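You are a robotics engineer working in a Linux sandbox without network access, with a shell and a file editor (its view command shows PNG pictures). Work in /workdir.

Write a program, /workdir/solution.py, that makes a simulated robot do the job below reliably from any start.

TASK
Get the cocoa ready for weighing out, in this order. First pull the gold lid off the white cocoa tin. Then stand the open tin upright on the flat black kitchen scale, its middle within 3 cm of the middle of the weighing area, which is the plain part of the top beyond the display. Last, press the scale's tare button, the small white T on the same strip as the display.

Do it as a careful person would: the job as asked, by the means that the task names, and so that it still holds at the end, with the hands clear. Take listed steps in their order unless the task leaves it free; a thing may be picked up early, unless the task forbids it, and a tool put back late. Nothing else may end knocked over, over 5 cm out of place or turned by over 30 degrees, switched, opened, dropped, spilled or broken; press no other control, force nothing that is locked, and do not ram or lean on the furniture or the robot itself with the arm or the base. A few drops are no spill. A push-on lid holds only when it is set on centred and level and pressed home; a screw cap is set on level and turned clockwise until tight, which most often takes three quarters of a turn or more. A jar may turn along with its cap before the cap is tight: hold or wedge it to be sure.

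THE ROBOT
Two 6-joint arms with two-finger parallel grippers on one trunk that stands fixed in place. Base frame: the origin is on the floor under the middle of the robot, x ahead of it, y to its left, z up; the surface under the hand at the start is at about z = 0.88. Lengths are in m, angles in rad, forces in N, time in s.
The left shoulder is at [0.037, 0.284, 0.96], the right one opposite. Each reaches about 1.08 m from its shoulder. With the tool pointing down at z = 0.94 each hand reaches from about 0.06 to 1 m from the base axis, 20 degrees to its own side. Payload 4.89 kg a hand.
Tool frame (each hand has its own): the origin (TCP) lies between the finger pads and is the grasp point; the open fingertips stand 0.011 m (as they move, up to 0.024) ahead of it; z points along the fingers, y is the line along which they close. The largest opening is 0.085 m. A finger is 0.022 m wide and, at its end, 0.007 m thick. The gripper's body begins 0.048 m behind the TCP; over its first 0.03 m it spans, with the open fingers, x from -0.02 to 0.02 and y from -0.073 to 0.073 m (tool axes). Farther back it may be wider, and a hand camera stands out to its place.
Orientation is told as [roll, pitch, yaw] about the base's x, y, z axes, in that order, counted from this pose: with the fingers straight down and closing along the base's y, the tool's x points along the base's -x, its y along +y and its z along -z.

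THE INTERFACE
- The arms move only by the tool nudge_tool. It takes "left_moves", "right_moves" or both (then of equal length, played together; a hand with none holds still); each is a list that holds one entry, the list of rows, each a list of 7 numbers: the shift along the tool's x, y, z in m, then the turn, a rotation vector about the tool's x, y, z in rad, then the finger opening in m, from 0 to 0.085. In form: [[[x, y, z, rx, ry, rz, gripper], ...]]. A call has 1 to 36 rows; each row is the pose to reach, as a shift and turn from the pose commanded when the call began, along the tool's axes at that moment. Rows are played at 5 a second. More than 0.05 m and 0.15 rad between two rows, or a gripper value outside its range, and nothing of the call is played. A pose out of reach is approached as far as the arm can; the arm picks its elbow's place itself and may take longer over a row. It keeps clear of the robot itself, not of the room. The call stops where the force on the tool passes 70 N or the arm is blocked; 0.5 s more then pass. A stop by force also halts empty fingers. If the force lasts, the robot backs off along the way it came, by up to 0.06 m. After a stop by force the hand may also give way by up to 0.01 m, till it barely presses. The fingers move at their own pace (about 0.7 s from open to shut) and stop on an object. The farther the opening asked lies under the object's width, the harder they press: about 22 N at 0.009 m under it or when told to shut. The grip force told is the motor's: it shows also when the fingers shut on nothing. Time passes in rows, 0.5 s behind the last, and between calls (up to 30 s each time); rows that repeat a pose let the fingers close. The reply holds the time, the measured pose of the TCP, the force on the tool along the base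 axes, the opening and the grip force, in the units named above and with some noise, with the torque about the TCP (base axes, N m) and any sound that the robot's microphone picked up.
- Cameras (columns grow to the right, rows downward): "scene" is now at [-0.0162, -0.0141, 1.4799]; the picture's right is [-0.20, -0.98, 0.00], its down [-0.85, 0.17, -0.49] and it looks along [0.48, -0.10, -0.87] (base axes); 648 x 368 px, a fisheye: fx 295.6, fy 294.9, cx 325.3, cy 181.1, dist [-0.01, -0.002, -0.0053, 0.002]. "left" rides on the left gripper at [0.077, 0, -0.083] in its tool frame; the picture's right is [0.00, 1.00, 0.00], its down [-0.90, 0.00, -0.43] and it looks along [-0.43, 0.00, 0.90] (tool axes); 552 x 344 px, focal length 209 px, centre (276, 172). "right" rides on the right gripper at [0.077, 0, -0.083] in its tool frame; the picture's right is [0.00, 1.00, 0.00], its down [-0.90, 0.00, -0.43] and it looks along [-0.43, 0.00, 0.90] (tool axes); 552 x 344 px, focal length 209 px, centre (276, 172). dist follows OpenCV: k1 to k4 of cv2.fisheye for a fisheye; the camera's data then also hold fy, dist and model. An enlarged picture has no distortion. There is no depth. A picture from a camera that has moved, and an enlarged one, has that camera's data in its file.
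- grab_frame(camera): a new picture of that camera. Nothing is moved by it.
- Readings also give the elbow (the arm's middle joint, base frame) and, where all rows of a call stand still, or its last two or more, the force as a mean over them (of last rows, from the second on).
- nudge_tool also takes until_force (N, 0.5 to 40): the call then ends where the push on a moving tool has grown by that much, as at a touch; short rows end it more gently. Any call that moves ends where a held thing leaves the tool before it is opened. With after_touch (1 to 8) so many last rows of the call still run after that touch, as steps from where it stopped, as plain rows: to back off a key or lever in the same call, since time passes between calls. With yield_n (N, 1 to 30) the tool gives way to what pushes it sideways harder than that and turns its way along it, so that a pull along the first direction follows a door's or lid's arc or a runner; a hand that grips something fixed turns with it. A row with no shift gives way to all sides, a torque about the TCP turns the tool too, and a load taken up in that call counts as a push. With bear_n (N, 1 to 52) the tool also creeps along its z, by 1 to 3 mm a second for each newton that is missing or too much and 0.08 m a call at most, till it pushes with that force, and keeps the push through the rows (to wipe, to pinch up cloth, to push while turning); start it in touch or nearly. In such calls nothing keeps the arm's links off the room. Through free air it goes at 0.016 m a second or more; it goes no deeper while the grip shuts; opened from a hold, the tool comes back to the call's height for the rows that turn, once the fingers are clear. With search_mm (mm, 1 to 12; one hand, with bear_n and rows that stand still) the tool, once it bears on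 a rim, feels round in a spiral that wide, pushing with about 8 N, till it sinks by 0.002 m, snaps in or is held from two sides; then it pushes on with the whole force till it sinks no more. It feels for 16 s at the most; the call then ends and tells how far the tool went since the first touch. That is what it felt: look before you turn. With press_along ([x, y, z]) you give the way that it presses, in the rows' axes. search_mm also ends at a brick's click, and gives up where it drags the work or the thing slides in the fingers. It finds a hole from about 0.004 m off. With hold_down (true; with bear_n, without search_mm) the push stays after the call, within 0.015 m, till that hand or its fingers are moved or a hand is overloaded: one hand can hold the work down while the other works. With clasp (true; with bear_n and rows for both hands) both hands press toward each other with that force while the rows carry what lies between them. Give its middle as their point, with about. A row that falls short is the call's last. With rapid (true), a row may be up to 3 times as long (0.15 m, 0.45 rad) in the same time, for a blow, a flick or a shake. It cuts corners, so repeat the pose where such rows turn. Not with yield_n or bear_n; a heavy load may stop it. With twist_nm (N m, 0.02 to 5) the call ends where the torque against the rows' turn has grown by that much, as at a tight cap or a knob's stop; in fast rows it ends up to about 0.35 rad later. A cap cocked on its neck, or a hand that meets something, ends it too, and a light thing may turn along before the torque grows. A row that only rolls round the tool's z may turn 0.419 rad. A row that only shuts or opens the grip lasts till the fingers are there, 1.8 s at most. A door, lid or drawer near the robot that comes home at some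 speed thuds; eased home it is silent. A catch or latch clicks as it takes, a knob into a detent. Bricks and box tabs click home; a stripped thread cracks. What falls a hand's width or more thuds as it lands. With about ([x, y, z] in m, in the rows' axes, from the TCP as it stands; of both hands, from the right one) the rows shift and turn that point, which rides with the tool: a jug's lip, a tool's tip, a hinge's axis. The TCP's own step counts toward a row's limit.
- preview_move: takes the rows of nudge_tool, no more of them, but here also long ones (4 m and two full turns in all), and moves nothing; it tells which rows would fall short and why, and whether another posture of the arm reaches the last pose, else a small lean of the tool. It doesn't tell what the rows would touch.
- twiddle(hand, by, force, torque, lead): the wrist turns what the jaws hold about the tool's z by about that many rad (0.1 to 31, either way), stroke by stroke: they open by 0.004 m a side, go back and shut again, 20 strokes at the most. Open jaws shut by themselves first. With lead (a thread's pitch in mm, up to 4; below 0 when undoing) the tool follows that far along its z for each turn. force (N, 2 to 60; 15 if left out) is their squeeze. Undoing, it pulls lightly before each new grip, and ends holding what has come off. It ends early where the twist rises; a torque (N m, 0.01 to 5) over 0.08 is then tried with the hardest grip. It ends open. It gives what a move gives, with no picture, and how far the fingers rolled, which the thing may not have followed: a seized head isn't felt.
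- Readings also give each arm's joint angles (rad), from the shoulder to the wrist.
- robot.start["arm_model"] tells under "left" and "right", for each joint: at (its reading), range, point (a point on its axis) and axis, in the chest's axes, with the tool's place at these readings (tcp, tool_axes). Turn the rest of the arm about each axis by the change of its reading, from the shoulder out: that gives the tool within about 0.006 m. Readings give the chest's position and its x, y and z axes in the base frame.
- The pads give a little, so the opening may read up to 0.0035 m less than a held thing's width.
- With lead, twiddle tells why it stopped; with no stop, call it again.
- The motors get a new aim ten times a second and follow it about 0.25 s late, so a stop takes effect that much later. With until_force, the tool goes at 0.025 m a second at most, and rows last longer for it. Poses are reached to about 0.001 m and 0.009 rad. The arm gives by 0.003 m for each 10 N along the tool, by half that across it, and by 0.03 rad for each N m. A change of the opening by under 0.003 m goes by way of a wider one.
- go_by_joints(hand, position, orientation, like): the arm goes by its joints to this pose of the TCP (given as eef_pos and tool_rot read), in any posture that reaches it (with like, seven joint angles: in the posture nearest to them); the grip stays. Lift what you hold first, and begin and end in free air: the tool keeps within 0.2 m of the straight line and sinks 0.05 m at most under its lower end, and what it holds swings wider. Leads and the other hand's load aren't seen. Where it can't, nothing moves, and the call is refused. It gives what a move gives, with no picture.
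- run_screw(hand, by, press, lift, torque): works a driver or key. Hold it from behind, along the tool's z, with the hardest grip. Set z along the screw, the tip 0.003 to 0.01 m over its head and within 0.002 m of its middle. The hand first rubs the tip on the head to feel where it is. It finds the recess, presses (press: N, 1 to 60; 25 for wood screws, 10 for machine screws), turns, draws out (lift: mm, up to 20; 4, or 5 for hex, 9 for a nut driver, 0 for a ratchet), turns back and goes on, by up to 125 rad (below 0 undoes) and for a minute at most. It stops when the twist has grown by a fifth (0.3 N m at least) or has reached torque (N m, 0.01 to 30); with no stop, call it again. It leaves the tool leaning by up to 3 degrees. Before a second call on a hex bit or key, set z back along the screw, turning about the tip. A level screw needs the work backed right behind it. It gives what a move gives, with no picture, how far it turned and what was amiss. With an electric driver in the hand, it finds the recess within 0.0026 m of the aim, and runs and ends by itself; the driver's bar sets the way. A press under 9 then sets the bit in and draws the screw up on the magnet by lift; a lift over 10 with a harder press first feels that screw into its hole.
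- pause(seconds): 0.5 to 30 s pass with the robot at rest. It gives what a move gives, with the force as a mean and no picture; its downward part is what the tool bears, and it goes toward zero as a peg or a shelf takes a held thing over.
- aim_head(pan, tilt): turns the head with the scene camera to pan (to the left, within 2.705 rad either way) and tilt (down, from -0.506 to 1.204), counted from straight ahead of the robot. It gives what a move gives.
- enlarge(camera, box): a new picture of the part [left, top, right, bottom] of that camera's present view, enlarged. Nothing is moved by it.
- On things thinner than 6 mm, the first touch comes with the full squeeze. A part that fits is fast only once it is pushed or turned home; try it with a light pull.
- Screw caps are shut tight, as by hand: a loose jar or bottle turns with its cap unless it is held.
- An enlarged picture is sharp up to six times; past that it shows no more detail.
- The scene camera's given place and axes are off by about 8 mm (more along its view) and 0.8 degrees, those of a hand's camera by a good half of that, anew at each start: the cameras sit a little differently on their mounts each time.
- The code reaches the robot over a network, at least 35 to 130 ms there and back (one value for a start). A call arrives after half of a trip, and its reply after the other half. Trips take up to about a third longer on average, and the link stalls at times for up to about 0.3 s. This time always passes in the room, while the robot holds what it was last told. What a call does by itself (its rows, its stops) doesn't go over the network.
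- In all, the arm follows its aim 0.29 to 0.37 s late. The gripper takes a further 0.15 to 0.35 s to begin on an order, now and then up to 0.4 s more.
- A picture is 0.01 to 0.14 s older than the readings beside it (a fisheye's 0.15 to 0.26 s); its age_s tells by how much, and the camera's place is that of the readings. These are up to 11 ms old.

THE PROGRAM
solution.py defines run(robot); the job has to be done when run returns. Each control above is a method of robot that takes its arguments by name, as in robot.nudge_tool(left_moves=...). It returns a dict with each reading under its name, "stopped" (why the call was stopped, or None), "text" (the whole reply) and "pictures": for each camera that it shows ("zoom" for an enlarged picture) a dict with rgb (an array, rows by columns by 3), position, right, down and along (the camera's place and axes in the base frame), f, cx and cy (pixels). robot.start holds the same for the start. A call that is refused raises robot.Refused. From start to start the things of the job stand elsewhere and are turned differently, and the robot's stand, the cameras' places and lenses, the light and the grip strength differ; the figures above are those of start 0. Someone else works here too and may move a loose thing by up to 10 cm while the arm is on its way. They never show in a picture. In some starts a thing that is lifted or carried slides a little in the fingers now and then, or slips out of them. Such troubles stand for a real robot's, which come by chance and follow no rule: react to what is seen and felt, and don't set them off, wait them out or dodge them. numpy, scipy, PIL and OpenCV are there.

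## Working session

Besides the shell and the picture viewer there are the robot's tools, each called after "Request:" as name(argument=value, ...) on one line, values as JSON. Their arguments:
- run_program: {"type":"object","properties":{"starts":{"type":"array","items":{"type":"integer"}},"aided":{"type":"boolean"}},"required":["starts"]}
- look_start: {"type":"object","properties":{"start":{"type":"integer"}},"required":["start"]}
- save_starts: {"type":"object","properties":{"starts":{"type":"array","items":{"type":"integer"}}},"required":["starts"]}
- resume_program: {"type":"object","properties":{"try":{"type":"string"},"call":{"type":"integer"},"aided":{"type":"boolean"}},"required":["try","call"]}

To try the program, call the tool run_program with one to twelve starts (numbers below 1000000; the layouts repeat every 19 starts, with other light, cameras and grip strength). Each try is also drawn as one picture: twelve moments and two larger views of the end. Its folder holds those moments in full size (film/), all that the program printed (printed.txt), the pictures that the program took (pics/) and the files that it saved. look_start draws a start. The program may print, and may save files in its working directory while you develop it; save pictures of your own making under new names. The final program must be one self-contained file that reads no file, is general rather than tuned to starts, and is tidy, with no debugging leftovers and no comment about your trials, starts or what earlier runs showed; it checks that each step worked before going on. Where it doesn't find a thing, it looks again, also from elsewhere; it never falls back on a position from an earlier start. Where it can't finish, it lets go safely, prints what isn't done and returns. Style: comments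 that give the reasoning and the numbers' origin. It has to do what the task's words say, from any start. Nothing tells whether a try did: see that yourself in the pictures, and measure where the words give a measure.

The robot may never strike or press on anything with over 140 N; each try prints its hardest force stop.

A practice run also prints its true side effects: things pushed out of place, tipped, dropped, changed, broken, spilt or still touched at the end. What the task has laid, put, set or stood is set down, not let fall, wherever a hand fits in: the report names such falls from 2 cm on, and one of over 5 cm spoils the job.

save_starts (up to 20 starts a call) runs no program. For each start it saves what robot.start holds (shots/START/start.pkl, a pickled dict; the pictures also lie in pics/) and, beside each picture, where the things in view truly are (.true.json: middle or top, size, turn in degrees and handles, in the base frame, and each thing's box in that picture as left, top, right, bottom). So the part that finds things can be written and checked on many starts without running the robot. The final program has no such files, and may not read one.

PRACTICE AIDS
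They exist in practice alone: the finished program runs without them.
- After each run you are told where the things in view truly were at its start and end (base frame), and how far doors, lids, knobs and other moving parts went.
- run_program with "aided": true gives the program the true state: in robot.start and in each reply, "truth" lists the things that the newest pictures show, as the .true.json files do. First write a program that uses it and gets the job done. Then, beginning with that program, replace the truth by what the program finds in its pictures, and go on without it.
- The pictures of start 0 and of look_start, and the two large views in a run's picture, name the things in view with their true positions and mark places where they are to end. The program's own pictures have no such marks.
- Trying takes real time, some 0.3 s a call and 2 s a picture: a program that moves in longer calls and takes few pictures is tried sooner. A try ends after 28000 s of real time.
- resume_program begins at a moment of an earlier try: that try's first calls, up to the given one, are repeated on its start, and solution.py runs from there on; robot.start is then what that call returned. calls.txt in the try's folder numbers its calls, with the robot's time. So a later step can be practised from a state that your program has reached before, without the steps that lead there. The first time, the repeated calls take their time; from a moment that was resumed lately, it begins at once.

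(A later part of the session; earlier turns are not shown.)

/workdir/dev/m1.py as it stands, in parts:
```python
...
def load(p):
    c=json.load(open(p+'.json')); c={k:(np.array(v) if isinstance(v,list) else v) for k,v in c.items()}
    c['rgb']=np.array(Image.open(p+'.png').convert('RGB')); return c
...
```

```bash
cd /workdir && cat dev/lib0.py dev/m1.py dev/mont.py && cat shots/0/*.true.json | head -c 3000; ls shots/0 shots/0/pics; nproc; python -c "import cv2, scipy, numpy; print(cv2.__version__, scipy.__version__, numpy.__version__)"
```

```text
import numpy as np, cv2, time
from scipy.spatial.transform import Rotation as Rot
R0=np.diag([-1.,1.,-1.])
def rpy2R(r): return Rot.from_euler('xyz',r).as_matrix()@R0
def R2rpy(R): return Rot.from_matrix(R@R0).as_euler('xyz')
def toolR(az,down):
    # fingers point along azimuth az, 'down' rad below level; camera on top
    z=np.array([np.cos(az)*np.cos(down),np.sin(az)*np.cos(down),-np.sin(down)])
    y=np.array([np.sin(az),-np.cos(az),0.])
    return np.column_stack([np.cross(y,z),y,z])
class Bot:
    def __init__(s,robot):
        s.r=robot; s.last=robot.start
        s.p={h:np.array(s.last[h+'_eef_pos']) for h in('left','right')}
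        s.R={h:rpy2R(s.last[h+'_tool_rot']) for h in('left','right')}
        s.g={h:min(0.085,s.last[h+'_finger_gap']) for h in('left','right')}
    def sync(s,h):
        s.p[h]=np.array(s.last[h+'_eef_pos']); s.R[h]=rpy2R(s.last[h+'_tool_rot'])
    def rows(s,h,p,R,g,step=0.04,rstep=0.12,hold=0):
        d=s.R[h].T@(p-s.p[h]); rv=Rot.from_matrix(s.R[h].T@R).as_rotvec()
        n=max(1,int(np.ceil(max(np.linalg.norm(d)/step,np.linalg.norm(rv)/rstep))))
        rows=[list(map(float,[*(d*k/n),*(rv*k/n),g])) for k in range(1,n+1)]
        return rows+[rows[-1]]*hold
    def move(s,h,p=None,R=None,g=None,step=0.04,rstep=0.12,hold=0,**kw):
        p=s.p[h] if p is None else np.array(p,float); R=s.R[h] if R is None else R; g=s.g[h] if g is None else g
        rows=s.rows(h,p,R,g,step,rstep,hold)
        s.last=s.r.nudge_tool(**{h+'_moves':[rows]},**kw)
        s.g[h]=g
        if s.last['stopped']: s.sync(h)
        else: s.p[h]=p; s.R[h]=R
        s.show(h)
        return s.last
    def show(s,h):
        l=s.last
        print(h,'t',l['time'],'pos',l[h+'_eef_pos'],'rot',l[h+'_tool_rot'],'F',l[h+'_ft_force'],'T',l[h+'_torque'],'gap',l[h+'_finger_gap'],'gf',l[h+'_gripper_force'],'q',l[h+'_joint angles'],'stop',l['stopped'])
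def truth(d,name):
    for t in d['truth']:
        if t['name']==name: return t
import numpy as np, cv2, json
from PIL import Image
def load(p):
    c=json.load(open(p+'.json')); c={k:(np.array(v) if isinstance(v,list) else v) for k,v in c.items()}
    c['rgb']=np.array(Image.open(p+'.png').convert('RGB')); return c
def onz(c,uv,z):
    uv=np.atleast_2d(uv).astype(float)
    d=c['along']+((uv[:,:1]-c['cx'])*c['right']+(uv[:,1:]-c['cy'])*c['down'])/c['f']
    return c['position']+d*((z-c['position'][2])/d[:,2:])
c=load('runs/002_start0/pics/005_zoom')
hsv=cv2.cvtColor(c['rgb'],cv2.COLOR_RGB2HSV)
m=((hsv[...,0]>18)&(hsv[...,0]<35)&(hsv[...,1]>120)).astype(np.uint8)
cs,_=cv2.findContours(m,cv2.RETR_EXTERNAL,cv2.CHAIN_APPROX_NONE)
k=max(cs,key=cv2.contourArea)[:,0]
for z in(1.009,1.007,1.005):
    P=onz(c,k+.5,z)[:,:2]
    A=np.c_[2*P,np.ones(len(P))]; s=np.linalg.lstsq(A,(P**2).sum(1),rcond=None)[0]
    r=np.sqrt(s[2]+s[:2]@s[:2]); print(z,s[:2],2*r,np.std(np.linalg.norm(P-s[:2],axis=1)))
c=load('runs/002_start0/pics/007_zoom')
print(onz(c,[[215,130],[252,110],[347,110],[345,147],[253,147],[200,130],[228,130],[170,115],[428,115],[300,91],[295,341]],0.899))
import sys,glob
from PIL import Image, ImageDraw
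# usage: mont.py out cols width files...
out,cols,w=sys.argv[1],int(sys.argv[2]),int(sys.argv[3]); fs=sys.argv[4:]
ims=[]
for f in fs:
    im=Image.open(f).convert('RGB'); im=im.resize((w,int(im.height*w/im.width)),Image.LANCZOS)
    ImageDraw.Draw(im).text((3,3),'/'.join(f.replace('/pics','').split('/')[-2:]),fill=(255,0,0)); ims.append(im)
rows=[ims[i:i+cols] for i in range(0,len(ims),cols)]
H=sum(max(i.height for i in r) for r in rows)
W=Image.new('RGB',(w*cols,H)); y=0
for r in rows:
    for j,im in enumerate(r): W.paste(im,(j*w,y))
    y+=max(i.height for i in r)
W.save(out)
shots/0:
pics
start.pkl

shots/0/pics:
000_left.json
000_left.png
000_left.true.json
000_right.json
000_right.png
000_right.true.json
000_scene.json
000_scene.png
000_scene.true.json
2
4.12.0 1.16.1 2.3.5cat: 'shots/0/*.true.json': No such file or directory
```

```bash
cd /workdir && cat > dev/data.py <<'EOF'
import pickle, cv2, numpy as np
STARTS=[1,2,3,4,5,6,7,8,9,10,11,15]
def shots(run):
    S=pickle.load(open(f'/workdir/runs/{run}/shots.pkl','rb'))
    for s in S:
        s['pic']['rgb']=cv2.imdecode(s['pic']['rgb'],1)
    return S
def get(S,cam,tag):
    return [s for s in S if s['cam']==cam and s['tag']==tag]
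def mont(ims,cols,out,w=None,labels=None):
    o=[]
    for i,im in enumerate(ims):
        im=np.ascontiguousarray(im)
        if im.ndim==2: im=np.dstack([im]*3)
        if w: im=cv2.resize(im,(w,int(im.shape[0]*w/im.shape[1])),interpolation=cv2.INTER_AREA if w<im.shape[1] else cv2.INTER_CUBIC)
        else: im=im.copy()
        if labels: cv2.putText(im,str(labels[i]),(3,12),0,0.45,(255,0,0),1)
        o.append(im)
    W=max(i.shape[1] for i in o); rows=[o[i:i+cols] for i in range(0,len(o),cols)]
    H=sum(max(i.shape[0] for i in r) for r in rows); M=np.zeros((H,W*cols,3),np.uint8); y=0
    for r in rows:
        for j,im in enumerate(r): M[y:y+im.shape[0],j*W:j*W+im.shape[1]]=im
        y+=max(i.shape[0] for i in r)
    cv2.imwrite(out,M[...,::-1])
EOF
cd dev && python -c "
from data import *
S=shots('008_start1')
for s in S: print(s['cam'],s['tag'],end=' | ')
print({k:(v if k!='rgb' else v.shape) for k,v in S[0]['pic'].items()})
print({k:(v if k!='rgb' else v.shape) for k,v in S[2]['pic'].items()})
print(S[-1]['truth'])
mont([s['pic']['rgb'] for s in S],5,'/tmp/a.png',400,[s['cam']+' '+s['tag'] for s in S])
"
```

```text
scene first | scene parked | right cal | right cal | right cal | right watch | right staged | right pre | left pre | right around | right held | left gripped | left pulled | right lid carried | right lid down | left open | right scale | scene scale | left lifted | left carry | right carry | left over | right over | left placed | right placed far | right placed | right placed zoom | right over button | right pressed | {'position': array([ 1.9000e-03, -1.0000e-04,  1.5004e+00]), 'right': array([-8.e-04, -1.e+00,  0.e+00]), 'down': array([-7.171e-01,  6.000e-04, -6.970e-01]), 'along': array([ 6.970e-01, -6.000e-04, -7.171e-01]), 'f': 295.6, 'cx': 325.3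, 'cy': 181.1, 'fy': 294.9, 'dist': array([-0.01  , -0.002 , -0.0053,  0.002 ]), 'model': 'fisheye', 'age_s': 0.209, 'rgb': (368, 648, 3)}
{'position': array([ 0.5437, -0.1545,  1.2749]), 'right': array([ 6.e-04,  1.e+00, -3.e-04]), 'down': array([ 9.015e-01, -5.000e-04,  4.329e-01]), 'along': array([ 4.329e-01, -5.000e-04, -9.015e-01]), 'f': 208.7, 'cx': 276.0, 'cy': 172.0, 'age_s': 0.091, 'rgb': (344, 552, 3)}
{'cocoa tin': {'name': 'cocoa tin', 'centre': [0.818, 0.134, 0.961], 'size': [0.078, 0.078, 0.126], 'yaw': 8.0, 'tilt': 0, 'foot_top_z': [0.898, 1.024]}, 'kitchen scale pan': {'name': 'kitchen scale pan', 'top': [0.818, 0.135, 0.898], 'size': [0.146, 0.14], 'yaw': -90.0}, 'kitchen scale tare button': {'name': 'kitchen scale tare button', 'centre': [0.714, 0.08, 0.899], 'handles': [[0.714, 0.08, 0.901]], 'moves': 'slides', 'axis': [0.0, 0.0, -1.0], 'now': -0.0, 'shut_open': [0.0, 0.002]}, 'lid': {'name': 'lid', 'centre': [0.547, -0.329, 0.889], 'size': [0.086, 0.086, 0.018], 'yaw': -1.0, 'tilt': 0, 'foot_top_z': [0.88, 0.898]}, 'microwave power dial': {'name': 'microwave power dial', 'centre': [0.791, 0.326, 1.074], 'handles': [[0.79, 0.326, 1.074]], 'moves': 'turns', 'axis': [1.0, 0.0, 0.0], 'pivot': [0.804, 0.326, 1.074], 'now': 180.0, 'shut_open': [0.0, 180.0]}, 'tea towel': {'name': 'tea towel', 'centre': [0.613, 0.47, 0.883], 'corners': [[0.73, 0.308, 0.881], [0.731, 0.635, 0.881], [0.503, 0.634, 0.882], [0.499, 0.303, 0.881]], 'top_z': 0.896, 'own_corners': [[0.499, 0.303, 0.881], [0.504, 0.305, 0.883], [0.503, 0.311, 0.884], [0.503, 0.316, 0.886]], 'lies_open': 0.27}, 'microwave timer dial': {'name': 'microwave timer dial', 'centre': [0.791, 0.326, 0.977], 'handles': [[0.79, 0.326, 0.977]], 'moves': 'turns', 'axis': [1.0, 0.0, 0.0], 'pivot': [0.804, 0.326,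 0.977], 'now': 0.0, 'shut_open': [0.0, 300.0]}, 'mug': {'name': 'mug', 'centre': [0.78, -0.3, 0.927], 'size': [0.116, 0.078, 0.095], 'yaw': 180.0, 'tilt': 0, 'foot_top_z': [0.88, 0.975], 'handles': [[0.726, -0.3, 0.935]]}, 'microwave door': {'name': 'microwave door', 'centre': [0.818, 0.556, 1.021], 'handles': [[0.766, 0.411, 1.021]], 'moves': 'turns', 'axis': [0.0, 0.0, -1.0], 'pivot': [0.804, 0.728, 1.015], 'now': 0.0, 'shut_open': [0.0, 100.0]}, 'used plate': {'name': 'used plate', 'centre': [0.77, -0.125, 0.89], 'size': [0.2, 0.197, 0.02], 'yaw': -90.0, 'tilt': 0, 'foot_top_z': [0.88, 0.9]}, 'kitchen scale': {'name': 'kitchen scale', 'centre': [0.8, 0.135, 0.889], 'size': [0.17, 0.22, 0.018], 'yaw': -90.0, 'tilt': 0, 'foot_top_z': [0.88, 0.898]}, 'teapot lid': {'name': 'teapot lid', 'centre': [0.975, -0.194, 1.009], 'size': [0.086, 0.086, 0.04], 'yaw': -90.0, 'tilt': 0, 'foot_top_z': [0.989, 1.029], 'handles': [[0.975, -0.194, 1.025]]}, 'used cup': {'name': 'used cup', 'centre': [0.895, -0.005, 0.92], 'size': [0.118, 0.086, 0.08], 'yaw': 70.0, 'tilt': 0, 'foot_top_z': [0.88, 0.96], 'handles': [[0.914, 0.048, 0.931]]}, 'worn sponge': {'name': 'worn sponge', 'centre': [0.882, -0.315, 0.892], 'corners': [[0.912, -0.355, 0.889], [0.906, -0.272, 0.901], [0.852, -0.275, 0.889], [0.858, -0.358, 0.901]], 'top_z': 0.904}, 'top drawer': {'name': 'top drawer', 'centre': [0.662, -0.149, 0.761], 'handles': [[0.415, -0.149, 0.779]], 'moves': 'slides', 'axis': [-1.0, 0.0, 0.0], 'now': 0.0, 'shut_open': [0.0, 0.475]}, 'teapot': {'name': 'teapot', 'centre': [0.975, -0.19, 0.939], 'size': [0.253, 0.14, 0.119], 'yaw': -90.0, 'tilt': 0, 'foot_top_z': [0.88, 0.999], 'handles': [[0.975, -0.311, 0.948]]}, 'dish brush': {'name': 'dish brush', 'centre': [0.828, -0.405, 0.9], 'size': [0.25,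 0.05, 0.039], 'yaw': 0.0, 'tilt': 0, 'foot_top_z': [0.88, 0.919], 'handles': [[0.763, -0.406, 0.893]]}, 'second drawer': {'name': 'second drawer', 'centre': [0.662, -0.149, 0.622], 'handles': [[0.415, -0.149, 0.639]], 'moves': 'slides', 'axis': [-1.0, 0.0, 0.0], 'now': 0.0, 'shut_open': [0.0, 0.475]}, 'crumb': {'name': 'crumb', 'centre': [0.594, 0.158, 0.883], 'size': [0.007, 0.007, 0.006], 'yaw': -23.0, 'tilt': 0, 'foot_top_z': [0.88, 0.886]}, 'kettle switch': {'name': 'kettle switch', 'centre': [0.953, 0.012, 0.918], 'handles': [[0.949, 0.01, 0.922]], 'moves': 'turns', 'axis': [0.5, -0.87, 0.0], 'pivot': [0.987, 0.032, 0.918], 'now': 0.0, 'shut_open': [0.0, 14.0]}, 'kettle': {'name': 'kettle', 'centre': [1.05, 0.036, 0.994], 'size': [0.219, 0.156, 0.196], 'yaw': -90.0, 'tilt': 0, 'foot_top_z': [0.896, 1.092], 'handles': [[1.05, -0.057, 1.009]]}, 'kettle base': {'name': 'kettle base', 'centre': [1.05, 0.068, 0.891], 'size': [0.179, 0.179, 0.023], 'yaw': -90.0, 'tilt': 0, 'foot_top_z': [0.88, 0.903]}, 'kettle lid': {'name': 'kettle lid', 'centre': [1.051, 0.064, 1.095], 'handles': [[1.05, 0.081, 1.118]], 'moves': 'turns', 'axis': [1.0, 0.0, 0.0], 'pivot': [1.05, 0.006, 1.095], 'now': -0.0, 'shut_open': [0.0, 82.0]}, 'microwave cord': {'name': 'microwave cord', 'centre': [1.156, 0.198, 0.923], 'corners': [[1.177, 0.171, 0.957], [1.1, 0.266, 0.9], [1.1, 0.266, 0.9], [1.174, 0.167, 0.922]], 'top_z': 1.02}}
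```

View /tmp/a.png

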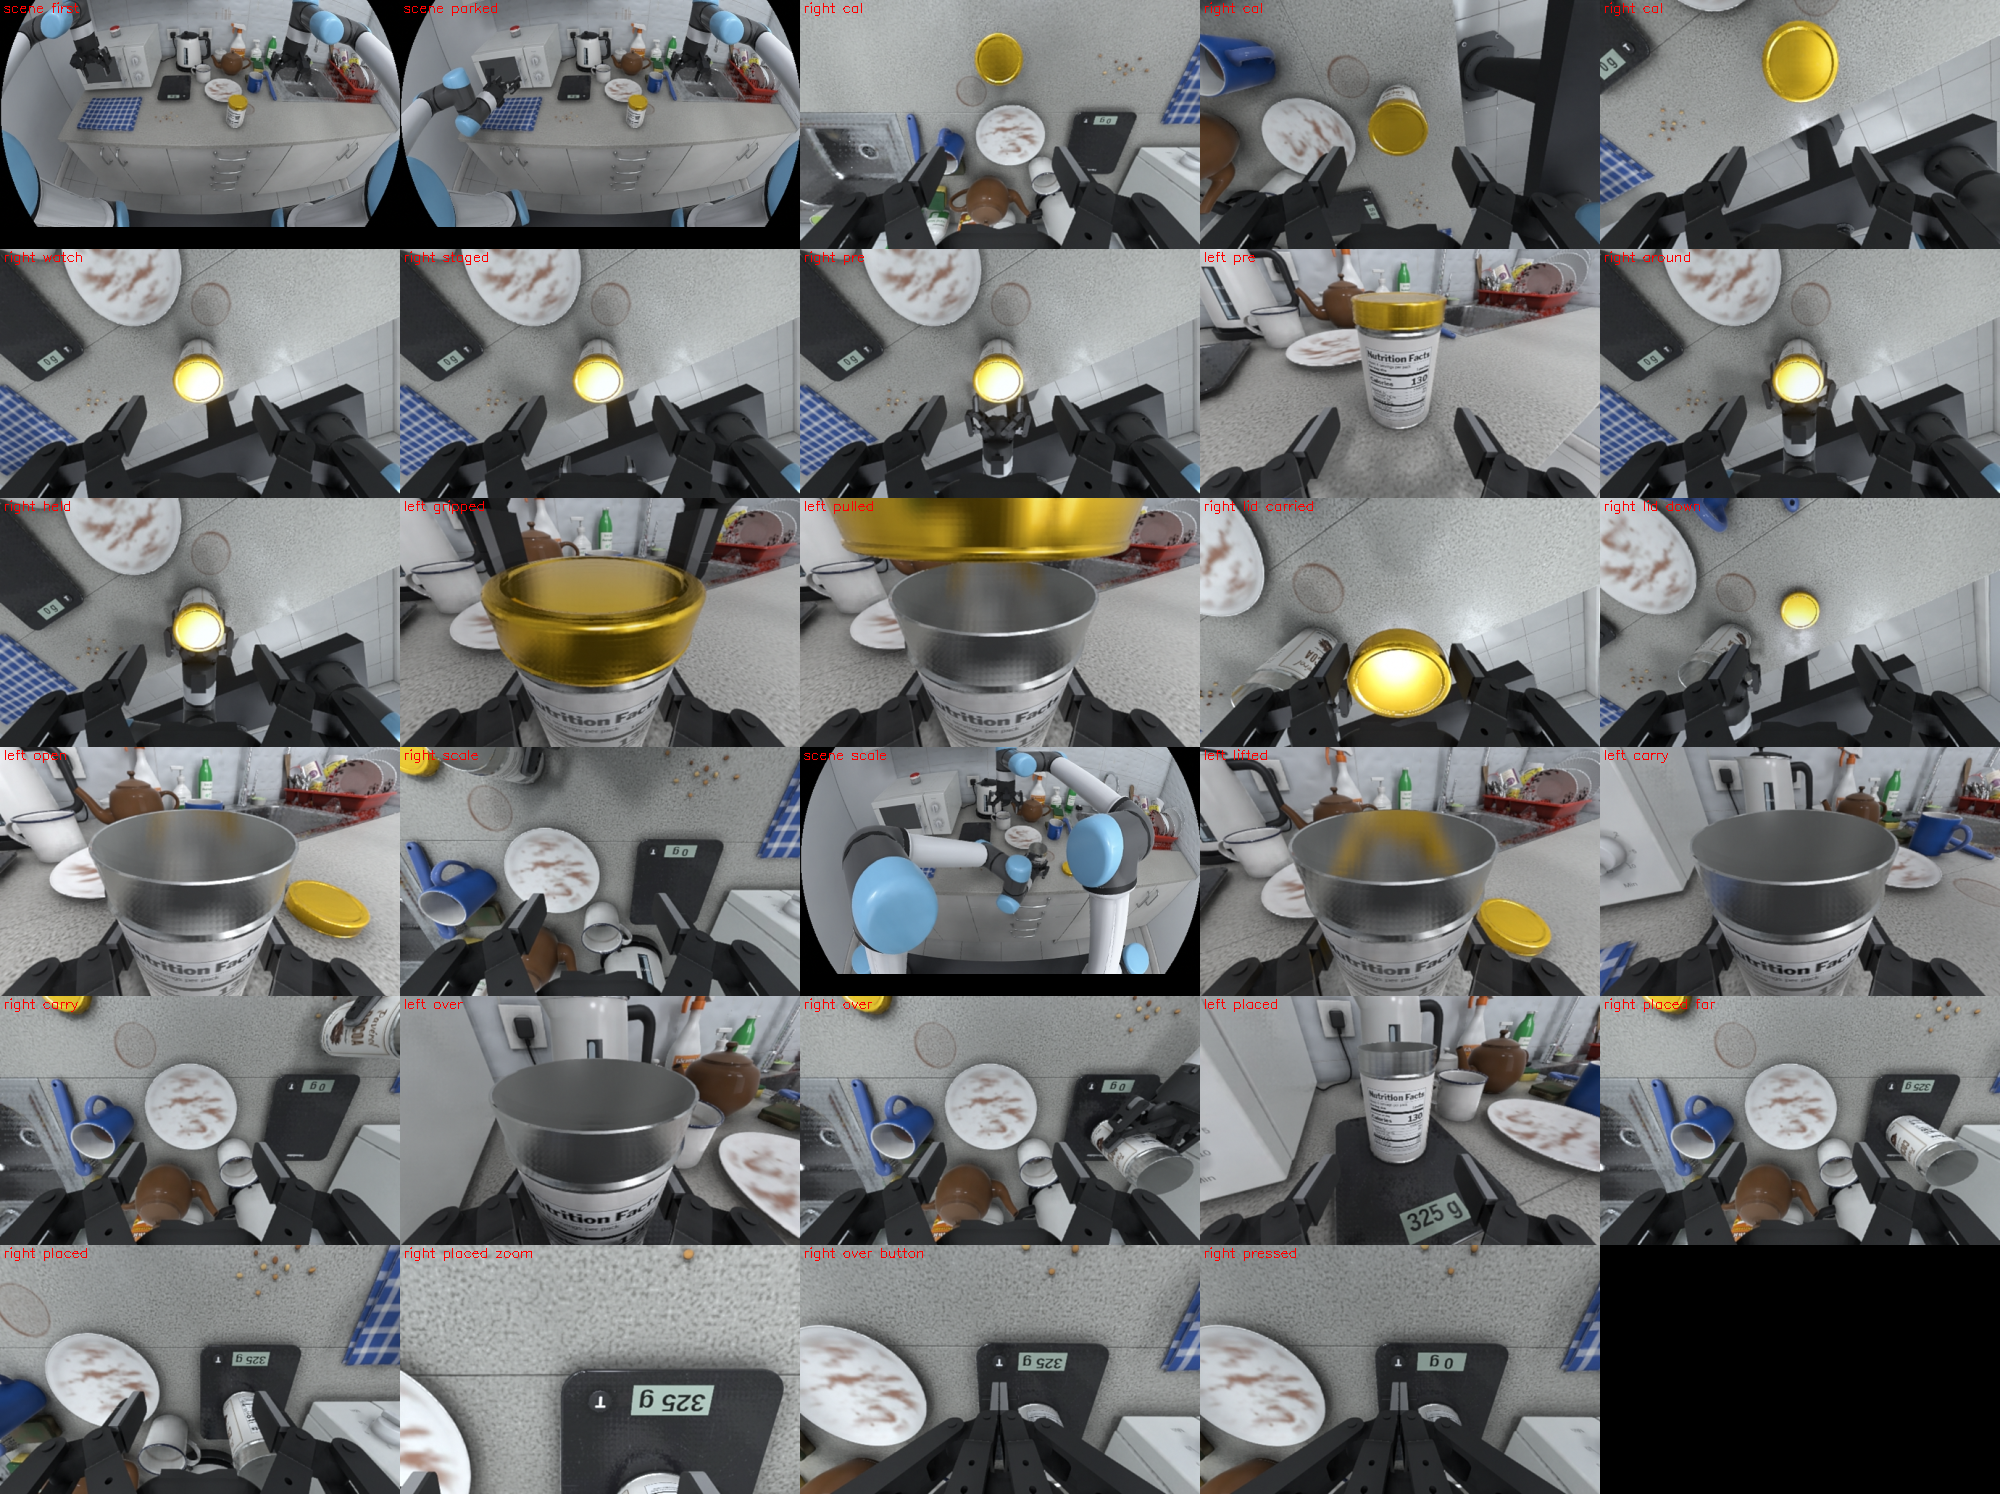

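```bash
cd /workdir/dev && python -c "
from data import *
ims=[];lab=[]
for k in STARTS:
    S=shots(f'008_start{k}')
    ims.append(get(S,'scene','first')[0]['pic']['rgb'][20:250,100:560]); lab.append(k)
mont(ims,4,'/tmp/a.png',None,lab)
ims=[];lab=[]
for k in STARTS:
    S=shots(f'008_start{k}')
    for s in get(S,'right','cal')+get(S,'right','watch'):
        c=s['pic']; p=np.array(s['truth']['lid']['centre'])-c['position']
        u=int(c['cx']+c['f']*p@c['right']/(p@c['along'])); v=int(c['cy']+c['f']*p@c['down']/(p@c['along']))
        im=cv2.copyMakeBorder(c['rgb'],70,70,70,70,0)[v:v+140,u:u+140]
        ims.append(im); lab.append(k)
mont(ims,12,'/tmp/b.png',160,lab)
"
```

```text
(no output)
```

View /tmp/a.png

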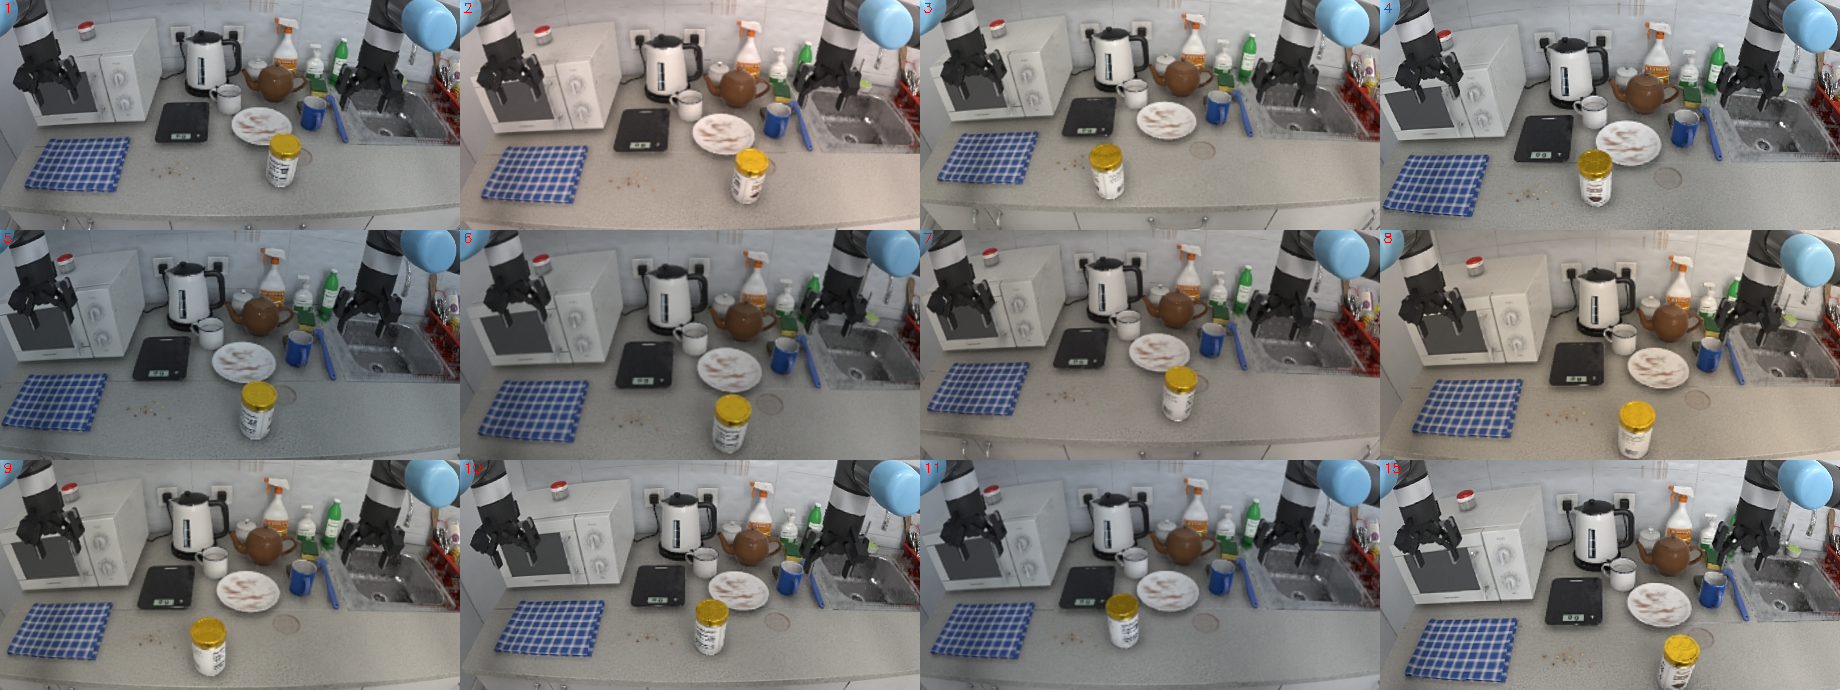

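View /tmp/b.png

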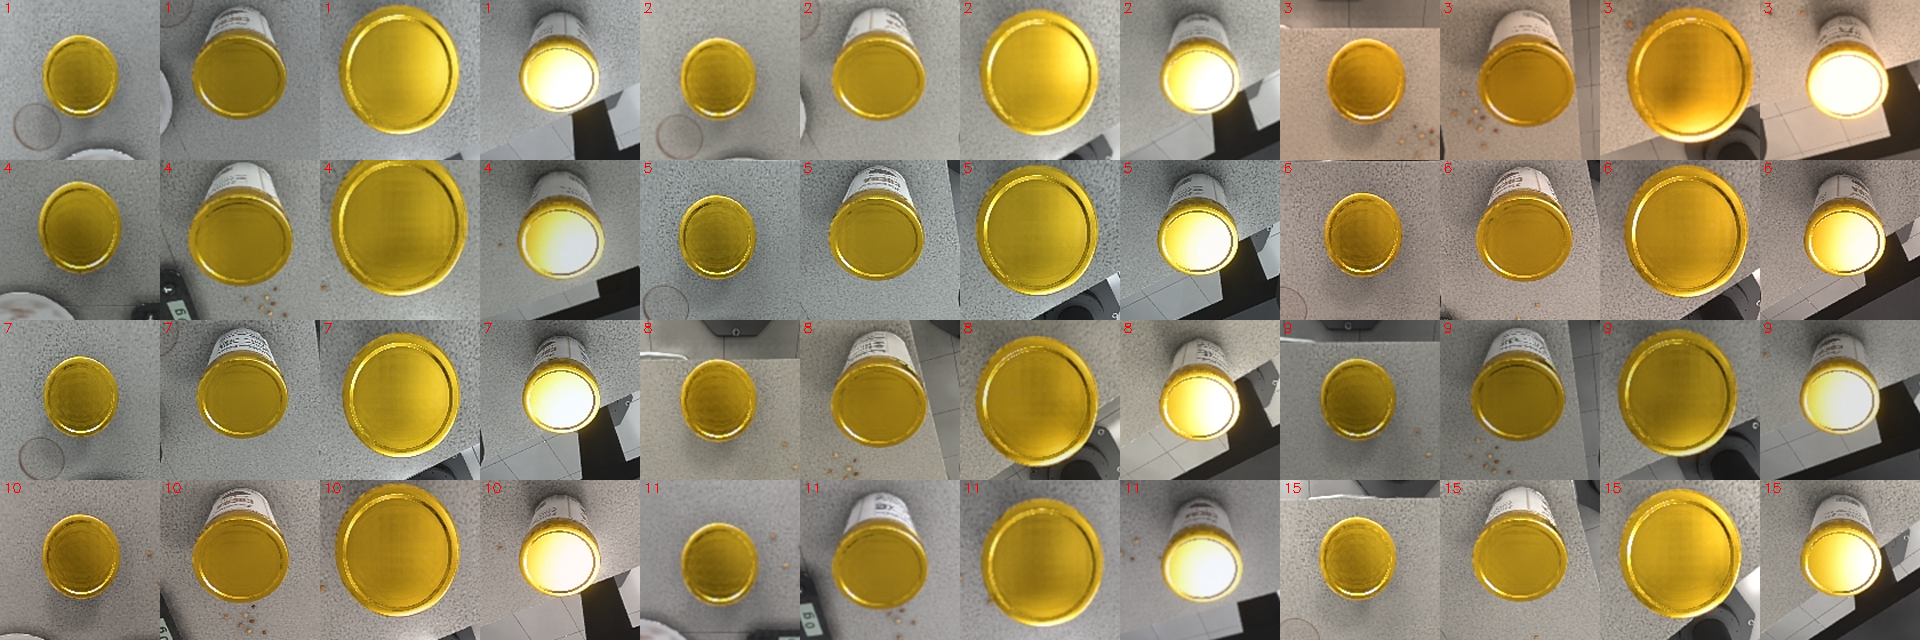

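```bash
cd /workdir/dev && cat > v1.py <<'EOF'
import numpy as np, cv2
from scipy.optimize import least_squares
from scipy.ndimage import map_coordinates
from scipy.spatial.transform import Rotation
COUNTER=0.88
class View:
    def __init__(s,pic,mount=None):
        s.pic=pic
        s.axes0=np.column_stack([pic['right'],pic['down'],pic['along']]).astype(float)
        s.origin0=np.array(pic['position'],float)
        s.f=np.array([pic['f'],pic.get('fy',pic['f'])],float); s.c=np.array([pic['cx'],pic['cy']],float)-0.5
        s.dist=np.array(pic['dist'],float) if pic.get('model')=='fisheye' else None
        rgb=np.asarray(pic['rgb'],np.float32)
        lum=rgb.mean(2); mid=(lum>0.6*np.percentile(lum,75))&(rgb.max(2)<250)
        s.rgb=rgb/np.median(rgb[mid],axis=0)
        s.gray=s.rgb.mean(2)
        s.correct(np.zeros(6) if mount is None else mount)
    def correct(s,m):
        s.origin=s.origin0+s.axes0@m[:3]; s.axes=s.axes0@Rotation.from_rotvec(m[3:]).as_matrix()
    def bend(s,t): return t*(1+np.polyval([*s.dist[::-1],0],t*t))
    def pixels(s,P):
        q=(np.asarray(P)-s.origin)@s.axes
        if s.dist is None: xy=q[...,:2]/np.maximum(q[...,2:],1e-3)
        else:
            r=np.linalg.norm(q[...,:2],axis=-1,keepdims=True)+1e-12
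            xy=q[...,:2]/r*s.bend(np.arctan2(r,q[...,2:]))
        return xy*s.f+s.c
    def rays(s,uv):
        xy=(np.asarray(uv,float)-s.c)/s.f
        if s.dist is not None:
            r=np.linalg.norm(xy,axis=-1,keepdims=True)+1e-12; t=r.copy()
            for _ in range(6): t+=r-s.bend(t)
            xy=xy/r*np.tan(np.minimum(t,1.5))
        return np.concatenate([xy,np.ones_like(xy[...,:1])],-1)@s.axes.T
    def on_level(s,uv,z):
        d=s.rays(uv)
        return (s.origin+d*(z-s.origin[2])/np.minimum(d[...,2:],-1e-3))[...,:2]
def gold_mask(v):
    r,g,b=cv2.split(cv2.GaussianBlur(v.rgb,(0,0),0.8))
    return (g-b>0.42*r)&(g>0.62*r)&(g<1.08*r)&(r>0.3)
def gold_outlines(v):
    m=cv2.morphologyEx(gold_mask(v).astype(np.uint8),cv2.MORPH_CLOSE,np.ones((5,5),np.uint8))
    yellow=cv2.GaussianBlur(v.rgb[...,:2].mean(2)-v.rgb[...,2],(0,0),0.7)
    out=[]
    for c in cv2.findContours(m,cv2.RETR_EXTERNAL,cv2.CHAIN_APPROX_NONE)[0]:
        hull=cv2.convexHull(c)[:,0].astype(float)
        if cv2.contourArea(hull.astype(np.float32))<120: continue
        loop=np.vstack([hull,hull[:1]]); L=np.r_[0,np.cumsum(np.linalg.norm(np.diff(loop,axis=0),axis=1))]
        t=np.linspace(0,L[-1],90,endpoint=False)
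        P=np.column_stack([np.interp(t,L,loop[:,k]) for k in(0,1)])
        n=P-P.mean(0); n/=np.linalg.norm(n,axis=1,keepdims=True)
        k=np.arange(-3,3.01,0.25); Q=P[:,None]+k[:,None]*n[:,None]
        prof=map_coordinates(yellow,[Q[...,1],Q[...,0]],order=1,mode='nearest')
        fall=np.maximum(-np.diff(prof,axis=1),0)**2+1e-12
        P=P+n*((fall@(k[1:]-0.125))/fall.sum(1))[:,None]
        h,w=m.shape; ok=(P>3).all(1)&(P<[w-4,h-4]).all(1)
        if ok.mean()>0.6: out.append(P[ok])
    return out
def miss(v,P,xy,top,r,h=0.0165):
    a=v.on_level(P,top); d=v.on_level(P,top-h)-a
    t=np.clip(((xy-a)*d).sum(1)/((d*d).sum(1)+1e-12),0,1)
    return np.linalg.norm(a+t[:,None]*d-xy,axis=1)-r
EOF
cat > t1.py <<'EOF'
from data import *; from v1 import *
import sys
D={k:shots(f'008_start{k}') for k in STARTS}
def pick(v,xy):
    os=gold_outlines(v); return min(os,key=lambda P:np.linalg.norm(v.on_level(P,1.0).mean(0)-xy))
for k,S in D.items():
    ss=get(S,'right','cal'); tr=np.array(ss[0]['truth']['lid']['centre'][:2])
    vs=[View(s['pic']) for s in ss]; Ps=[pick(v,tr) for v in vs]
    def res(x):
        for v in vs: v.correct(x[5:])
        return np.concatenate([miss(v,P,x[:2],x[2],x[3],x[4])/0.001 for v,P in zip(vs,Ps)]+[x[5:8]/0.004,x[8:]/0.008,[(x[2]-1.008)/0.01,(x[3]-0.04)/0.003,(x[4]-0.016)/0.003]])
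    x=least_squares(res,np.r_[tr+0.005,1.008,0.04,0.016,np.zeros(6)],loss='soft_l1',x_scale=0.001).x
    r=res(x)[:-9]
    ex=[]
    for tag in('watch','staged','pre','around'):
        s=get(S,'right',tag)[0]; v=View(s['pic'],x[5:]); P=pick(v,tr)
        y=least_squares(lambda q:miss(v,P,q,x[2],x[3],x[4])/0.001,tr,loss='soft_l1',x_scale=.001)
        ex.append((np.round((y.x-s['truth']['lid']['centre'][:2])*1000,1).tolist(),round(float(np.median(abs(y.fun))),2)))
    print(k,np.round((x[:2]-tr)*1000,1),np.round(x[2:5],4),np.round(x[5:]*1000,1),'rms %.2f'%r.std(),ex[0],ex[2],ex[3])
EOF
python t1.py
```

```text
1 [0.8 0.7] [1.0043 0.0396 0.0098] [ 0.   2.2  0.3 -1.3  0.9  0.8] rms 0.44 ([1.3, 1.5], 0.96) ([1.7, 1.5], 1.4) ([1.5, 2.0], 1.16)
2 [ 1.3 -0.7] [1.0049 0.0393 0.0103] [ 0.4 -0.1 -0.7 -1.4  2.4  8.5] rms 0.77 ([2.1, -0.3], 0.96) ([1.9, 0.1], 1.16) ([1.8, 0.5], 1.35)
3 [ 1.7 -0.2] [1.0116 0.0393 0.0164] [-6.7 -0.4  0.5  3.1  0.8  5.7] rms 0.84 ([0.4, -0.0], 1.17) ([0.4, -0.1], 1.33) ([1.1, 0.5], 0.91)
4 [-0.3  0.8] [1.02   0.0398 0.0115] [  0.    5.3   4.2 -10.4  -1.5  10.6] rms 0.79 ([-0.2, 1.5], 1.18) ([-0.2, 1.8], 1.15) ([-0.9, 2.0], 1.16)
5 [ 0.7 -0.8] [1.0069 0.0398 0.0126] [ 1.9  1.3  0.4 -0.8  3.3  0.4] rms 0.44 ([0.9, 0.1], 1.23) ([1.0, 0.2], 1.28) ([0.1, 0.4], 0.88)
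6 [-0.8 -0.4] [1.008  0.0398 0.0134] [-3.2  2.3  1.   1.7  0.9  6.1] rms 0.53 ([-0.9, 0.8], 1.16) ([-0.7, 0.8], 1.17) ([-1.2, 0.9], 0.87)
7 [-0.6  0.7] [1.0003 0.0397 0.0108] [-1.4  0.5 -0.9 -0.5  3.3  7.3] rms 0.46 ([0.0, 0.7], 1.32) ([0.1, 1.0], 1.3) ([-0.0, 1.1], 1.22)
8 [-0.5  0.7] [1.008  0.0398 0.0167] [ 1.1 -1.6 -1.   5.   1.6  8.5] rms 0.69 ([-1.0, 1.4], 0.65) ([-0.7, 1.5], 0.68) ([-1.1, 1.8], 0.6)
9 [ 1.2 -0.4] [1.004  0.0397 0.0138] [ 0.2  0.3 -0.5  1.1  5.4  8.6] rms 0.61 ([1.1, -0.2], 1.0) ([0.6, 0.1], 0.76) ([0.4, 0.4], 0.77)
10 [0.7 1.2] [1.0081 0.0399 0.0098] [-0.5  2.9  1.1  4.7  0.8 13.9] rms 0.52 ([1.3, 2.0], 1.51) ([1.2, 2.2], 1.57) ([0.6, 2.1], 1.43)
11 [ 0.9 -0.7] [1.0104 0.0394 0.0127] [-1.2 -4.5 -1.   2.5  2.8  4.5] rms 0.77 ([1.5, 0.0], 1.15) ([0.8, 0.5], 0.97) ([0.8, 0.7], 1.03)
15 [ 0.1 -1. ] [1.0062 0.0398 0.0143] [ 0.   0.2 -0.1  2.7  2.2 12.7] rms 0.59 ([-0.0, 0.0], 1.02) ([0.1, 0.2], 0.95) ([-0.5, 0.3], 0.87)
```

```bash
cd /workdir/dev && cat > t2.py <<'EOF'
from data import *; from v1 import *
import matplotlib; matplotlib.use('Agg'); import matplotlib.pyplot as plt
fig,ax=plt.subplots(3,4,figsize=(16,9)); ax=ax.ravel()
def pick(v,xy):
    os=gold_outlines(v); return min(os,key=lambda P:np.linalg.norm(v.on_level(P,1.0).mean(0)-xy))
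for i,k in enumerate(STARTS):
    S=shots(f'008_start{k}')
    ss=get(S,'right','cal')+get(S,'right','watch'); tr=np.array(ss[0]['truth']['lid']['centre'][:2])
    for s in ss:
        v=View(s['pic']); P=pick(v,tr)
        y=least_squares(lambda q:miss(v,P,q,1.007,0.04,0.013)/0.001,tr,loss='soft_l1',x_scale=.001)
        a=v.on_level(P,1.005)-y.x
        ax[i].plot(np.degrees(np.arctan2(a[:,1],a[:,0])),y.fun,'.',ms=3)
    ax[i].set_title(f"{k} yaw {ss[0]['truth']['lid']['yaw']}"); ax[i].set_ylim(-3,3)
plt.tight_layout(); plt.savefig('/tmp/a.png',dpi=80)
EOF
python t2.py
```

```text
Traceback (most recent call last):
  File "/workdir/dev/t2.py", line 2, in <module>
    import matplotlib; matplotlib.use('Agg'); import matplotlib.pyplot as plt
    ^^^^^^^^^^^^^^^^^
ModuleNotFoundError: No module named 'matplotlib'
```

View /tmp/a.png

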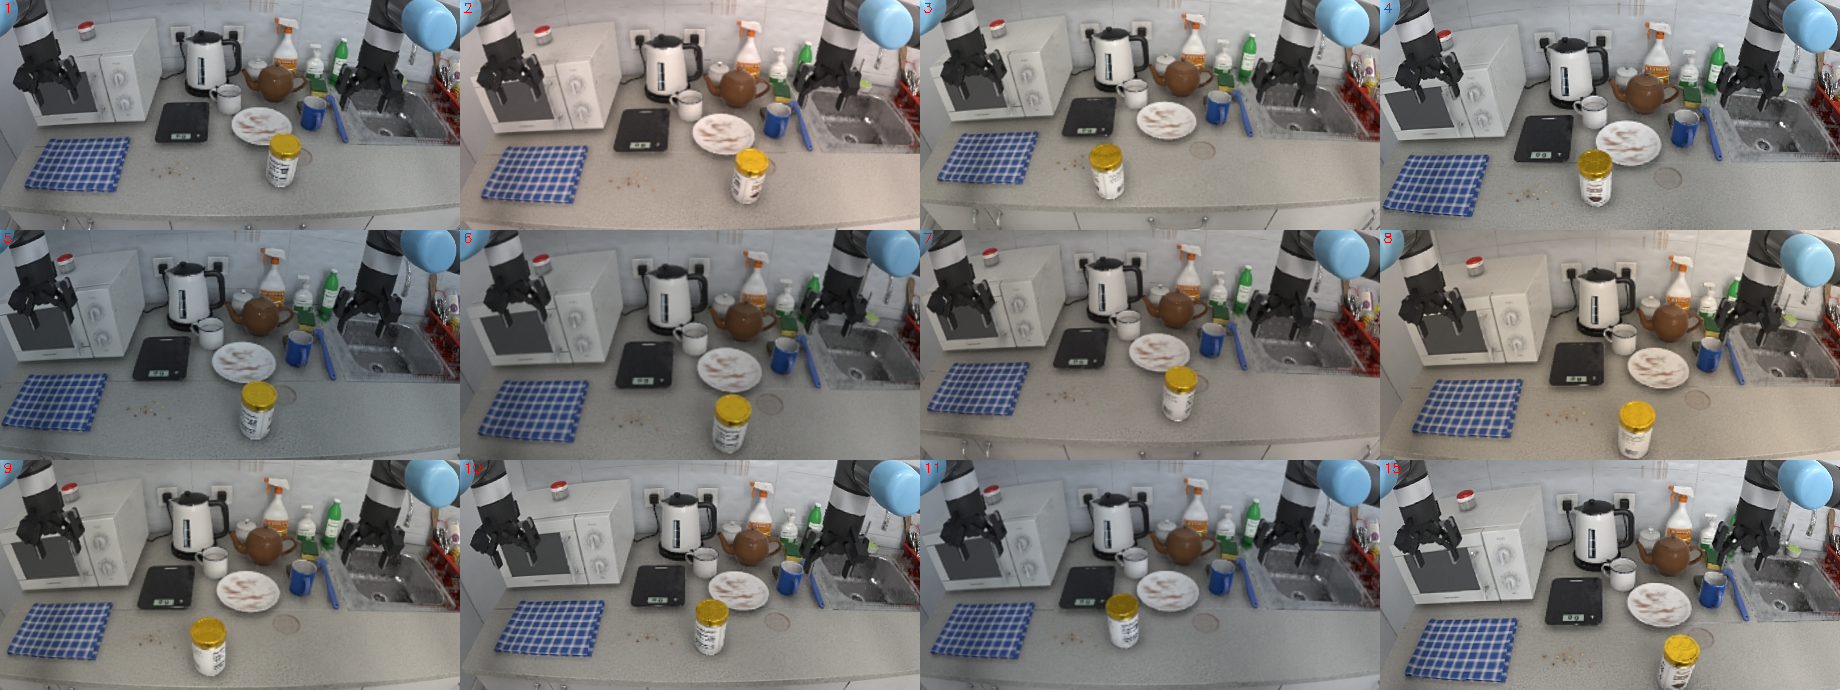

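```bash
cd /workdir/dev && cat > t2.py <<'EOF'
from data import *; from v1 import *
def pick(v,xy):
    os=gold_outlines(v); return min(os,key=lambda P:np.linalg.norm(v.on_level(P,1.0).mean(0)-xy))
ims=[];lab=[]
for i,k in enumerate(STARTS):
    S=shots(f'008_start{k}')
    im=np.full((240,360,3),255,np.uint8)
    for y in range(0,240,40): im[y]=210
    im[:,0]=0
    ss=get(S,'right','cal')+get(S,'right','watch'); tr=np.array(ss[0]['truth']['lid']['centre'][:2])
    for s,col in zip(ss,[(255,0,0),(0,160,0),(0,0,255),(0,0,0)]):
        v=View(s['pic']); P=pick(v,tr)
        y=least_squares(lambda q:miss(v,P,q,1.007,0.04,0.013)/0.001,tr,loss='soft_l1',x_scale=.001)
        a=v.on_level(P,1.005)-y.x
        for an,r in zip(np.degrees(np.arctan2(a[:,1],a[:,0])),y.fun): cv2.circle(im,(int(an+180),int(120-40*r)),1,col,-1)
    ims.append(im); lab.append(f"{k} yaw {ss[0]['truth']['lid']['yaw']}")
mont(ims,4,'/tmp/a.png',None,lab)
EOF
python t2.py
```

```text
(no output)
```

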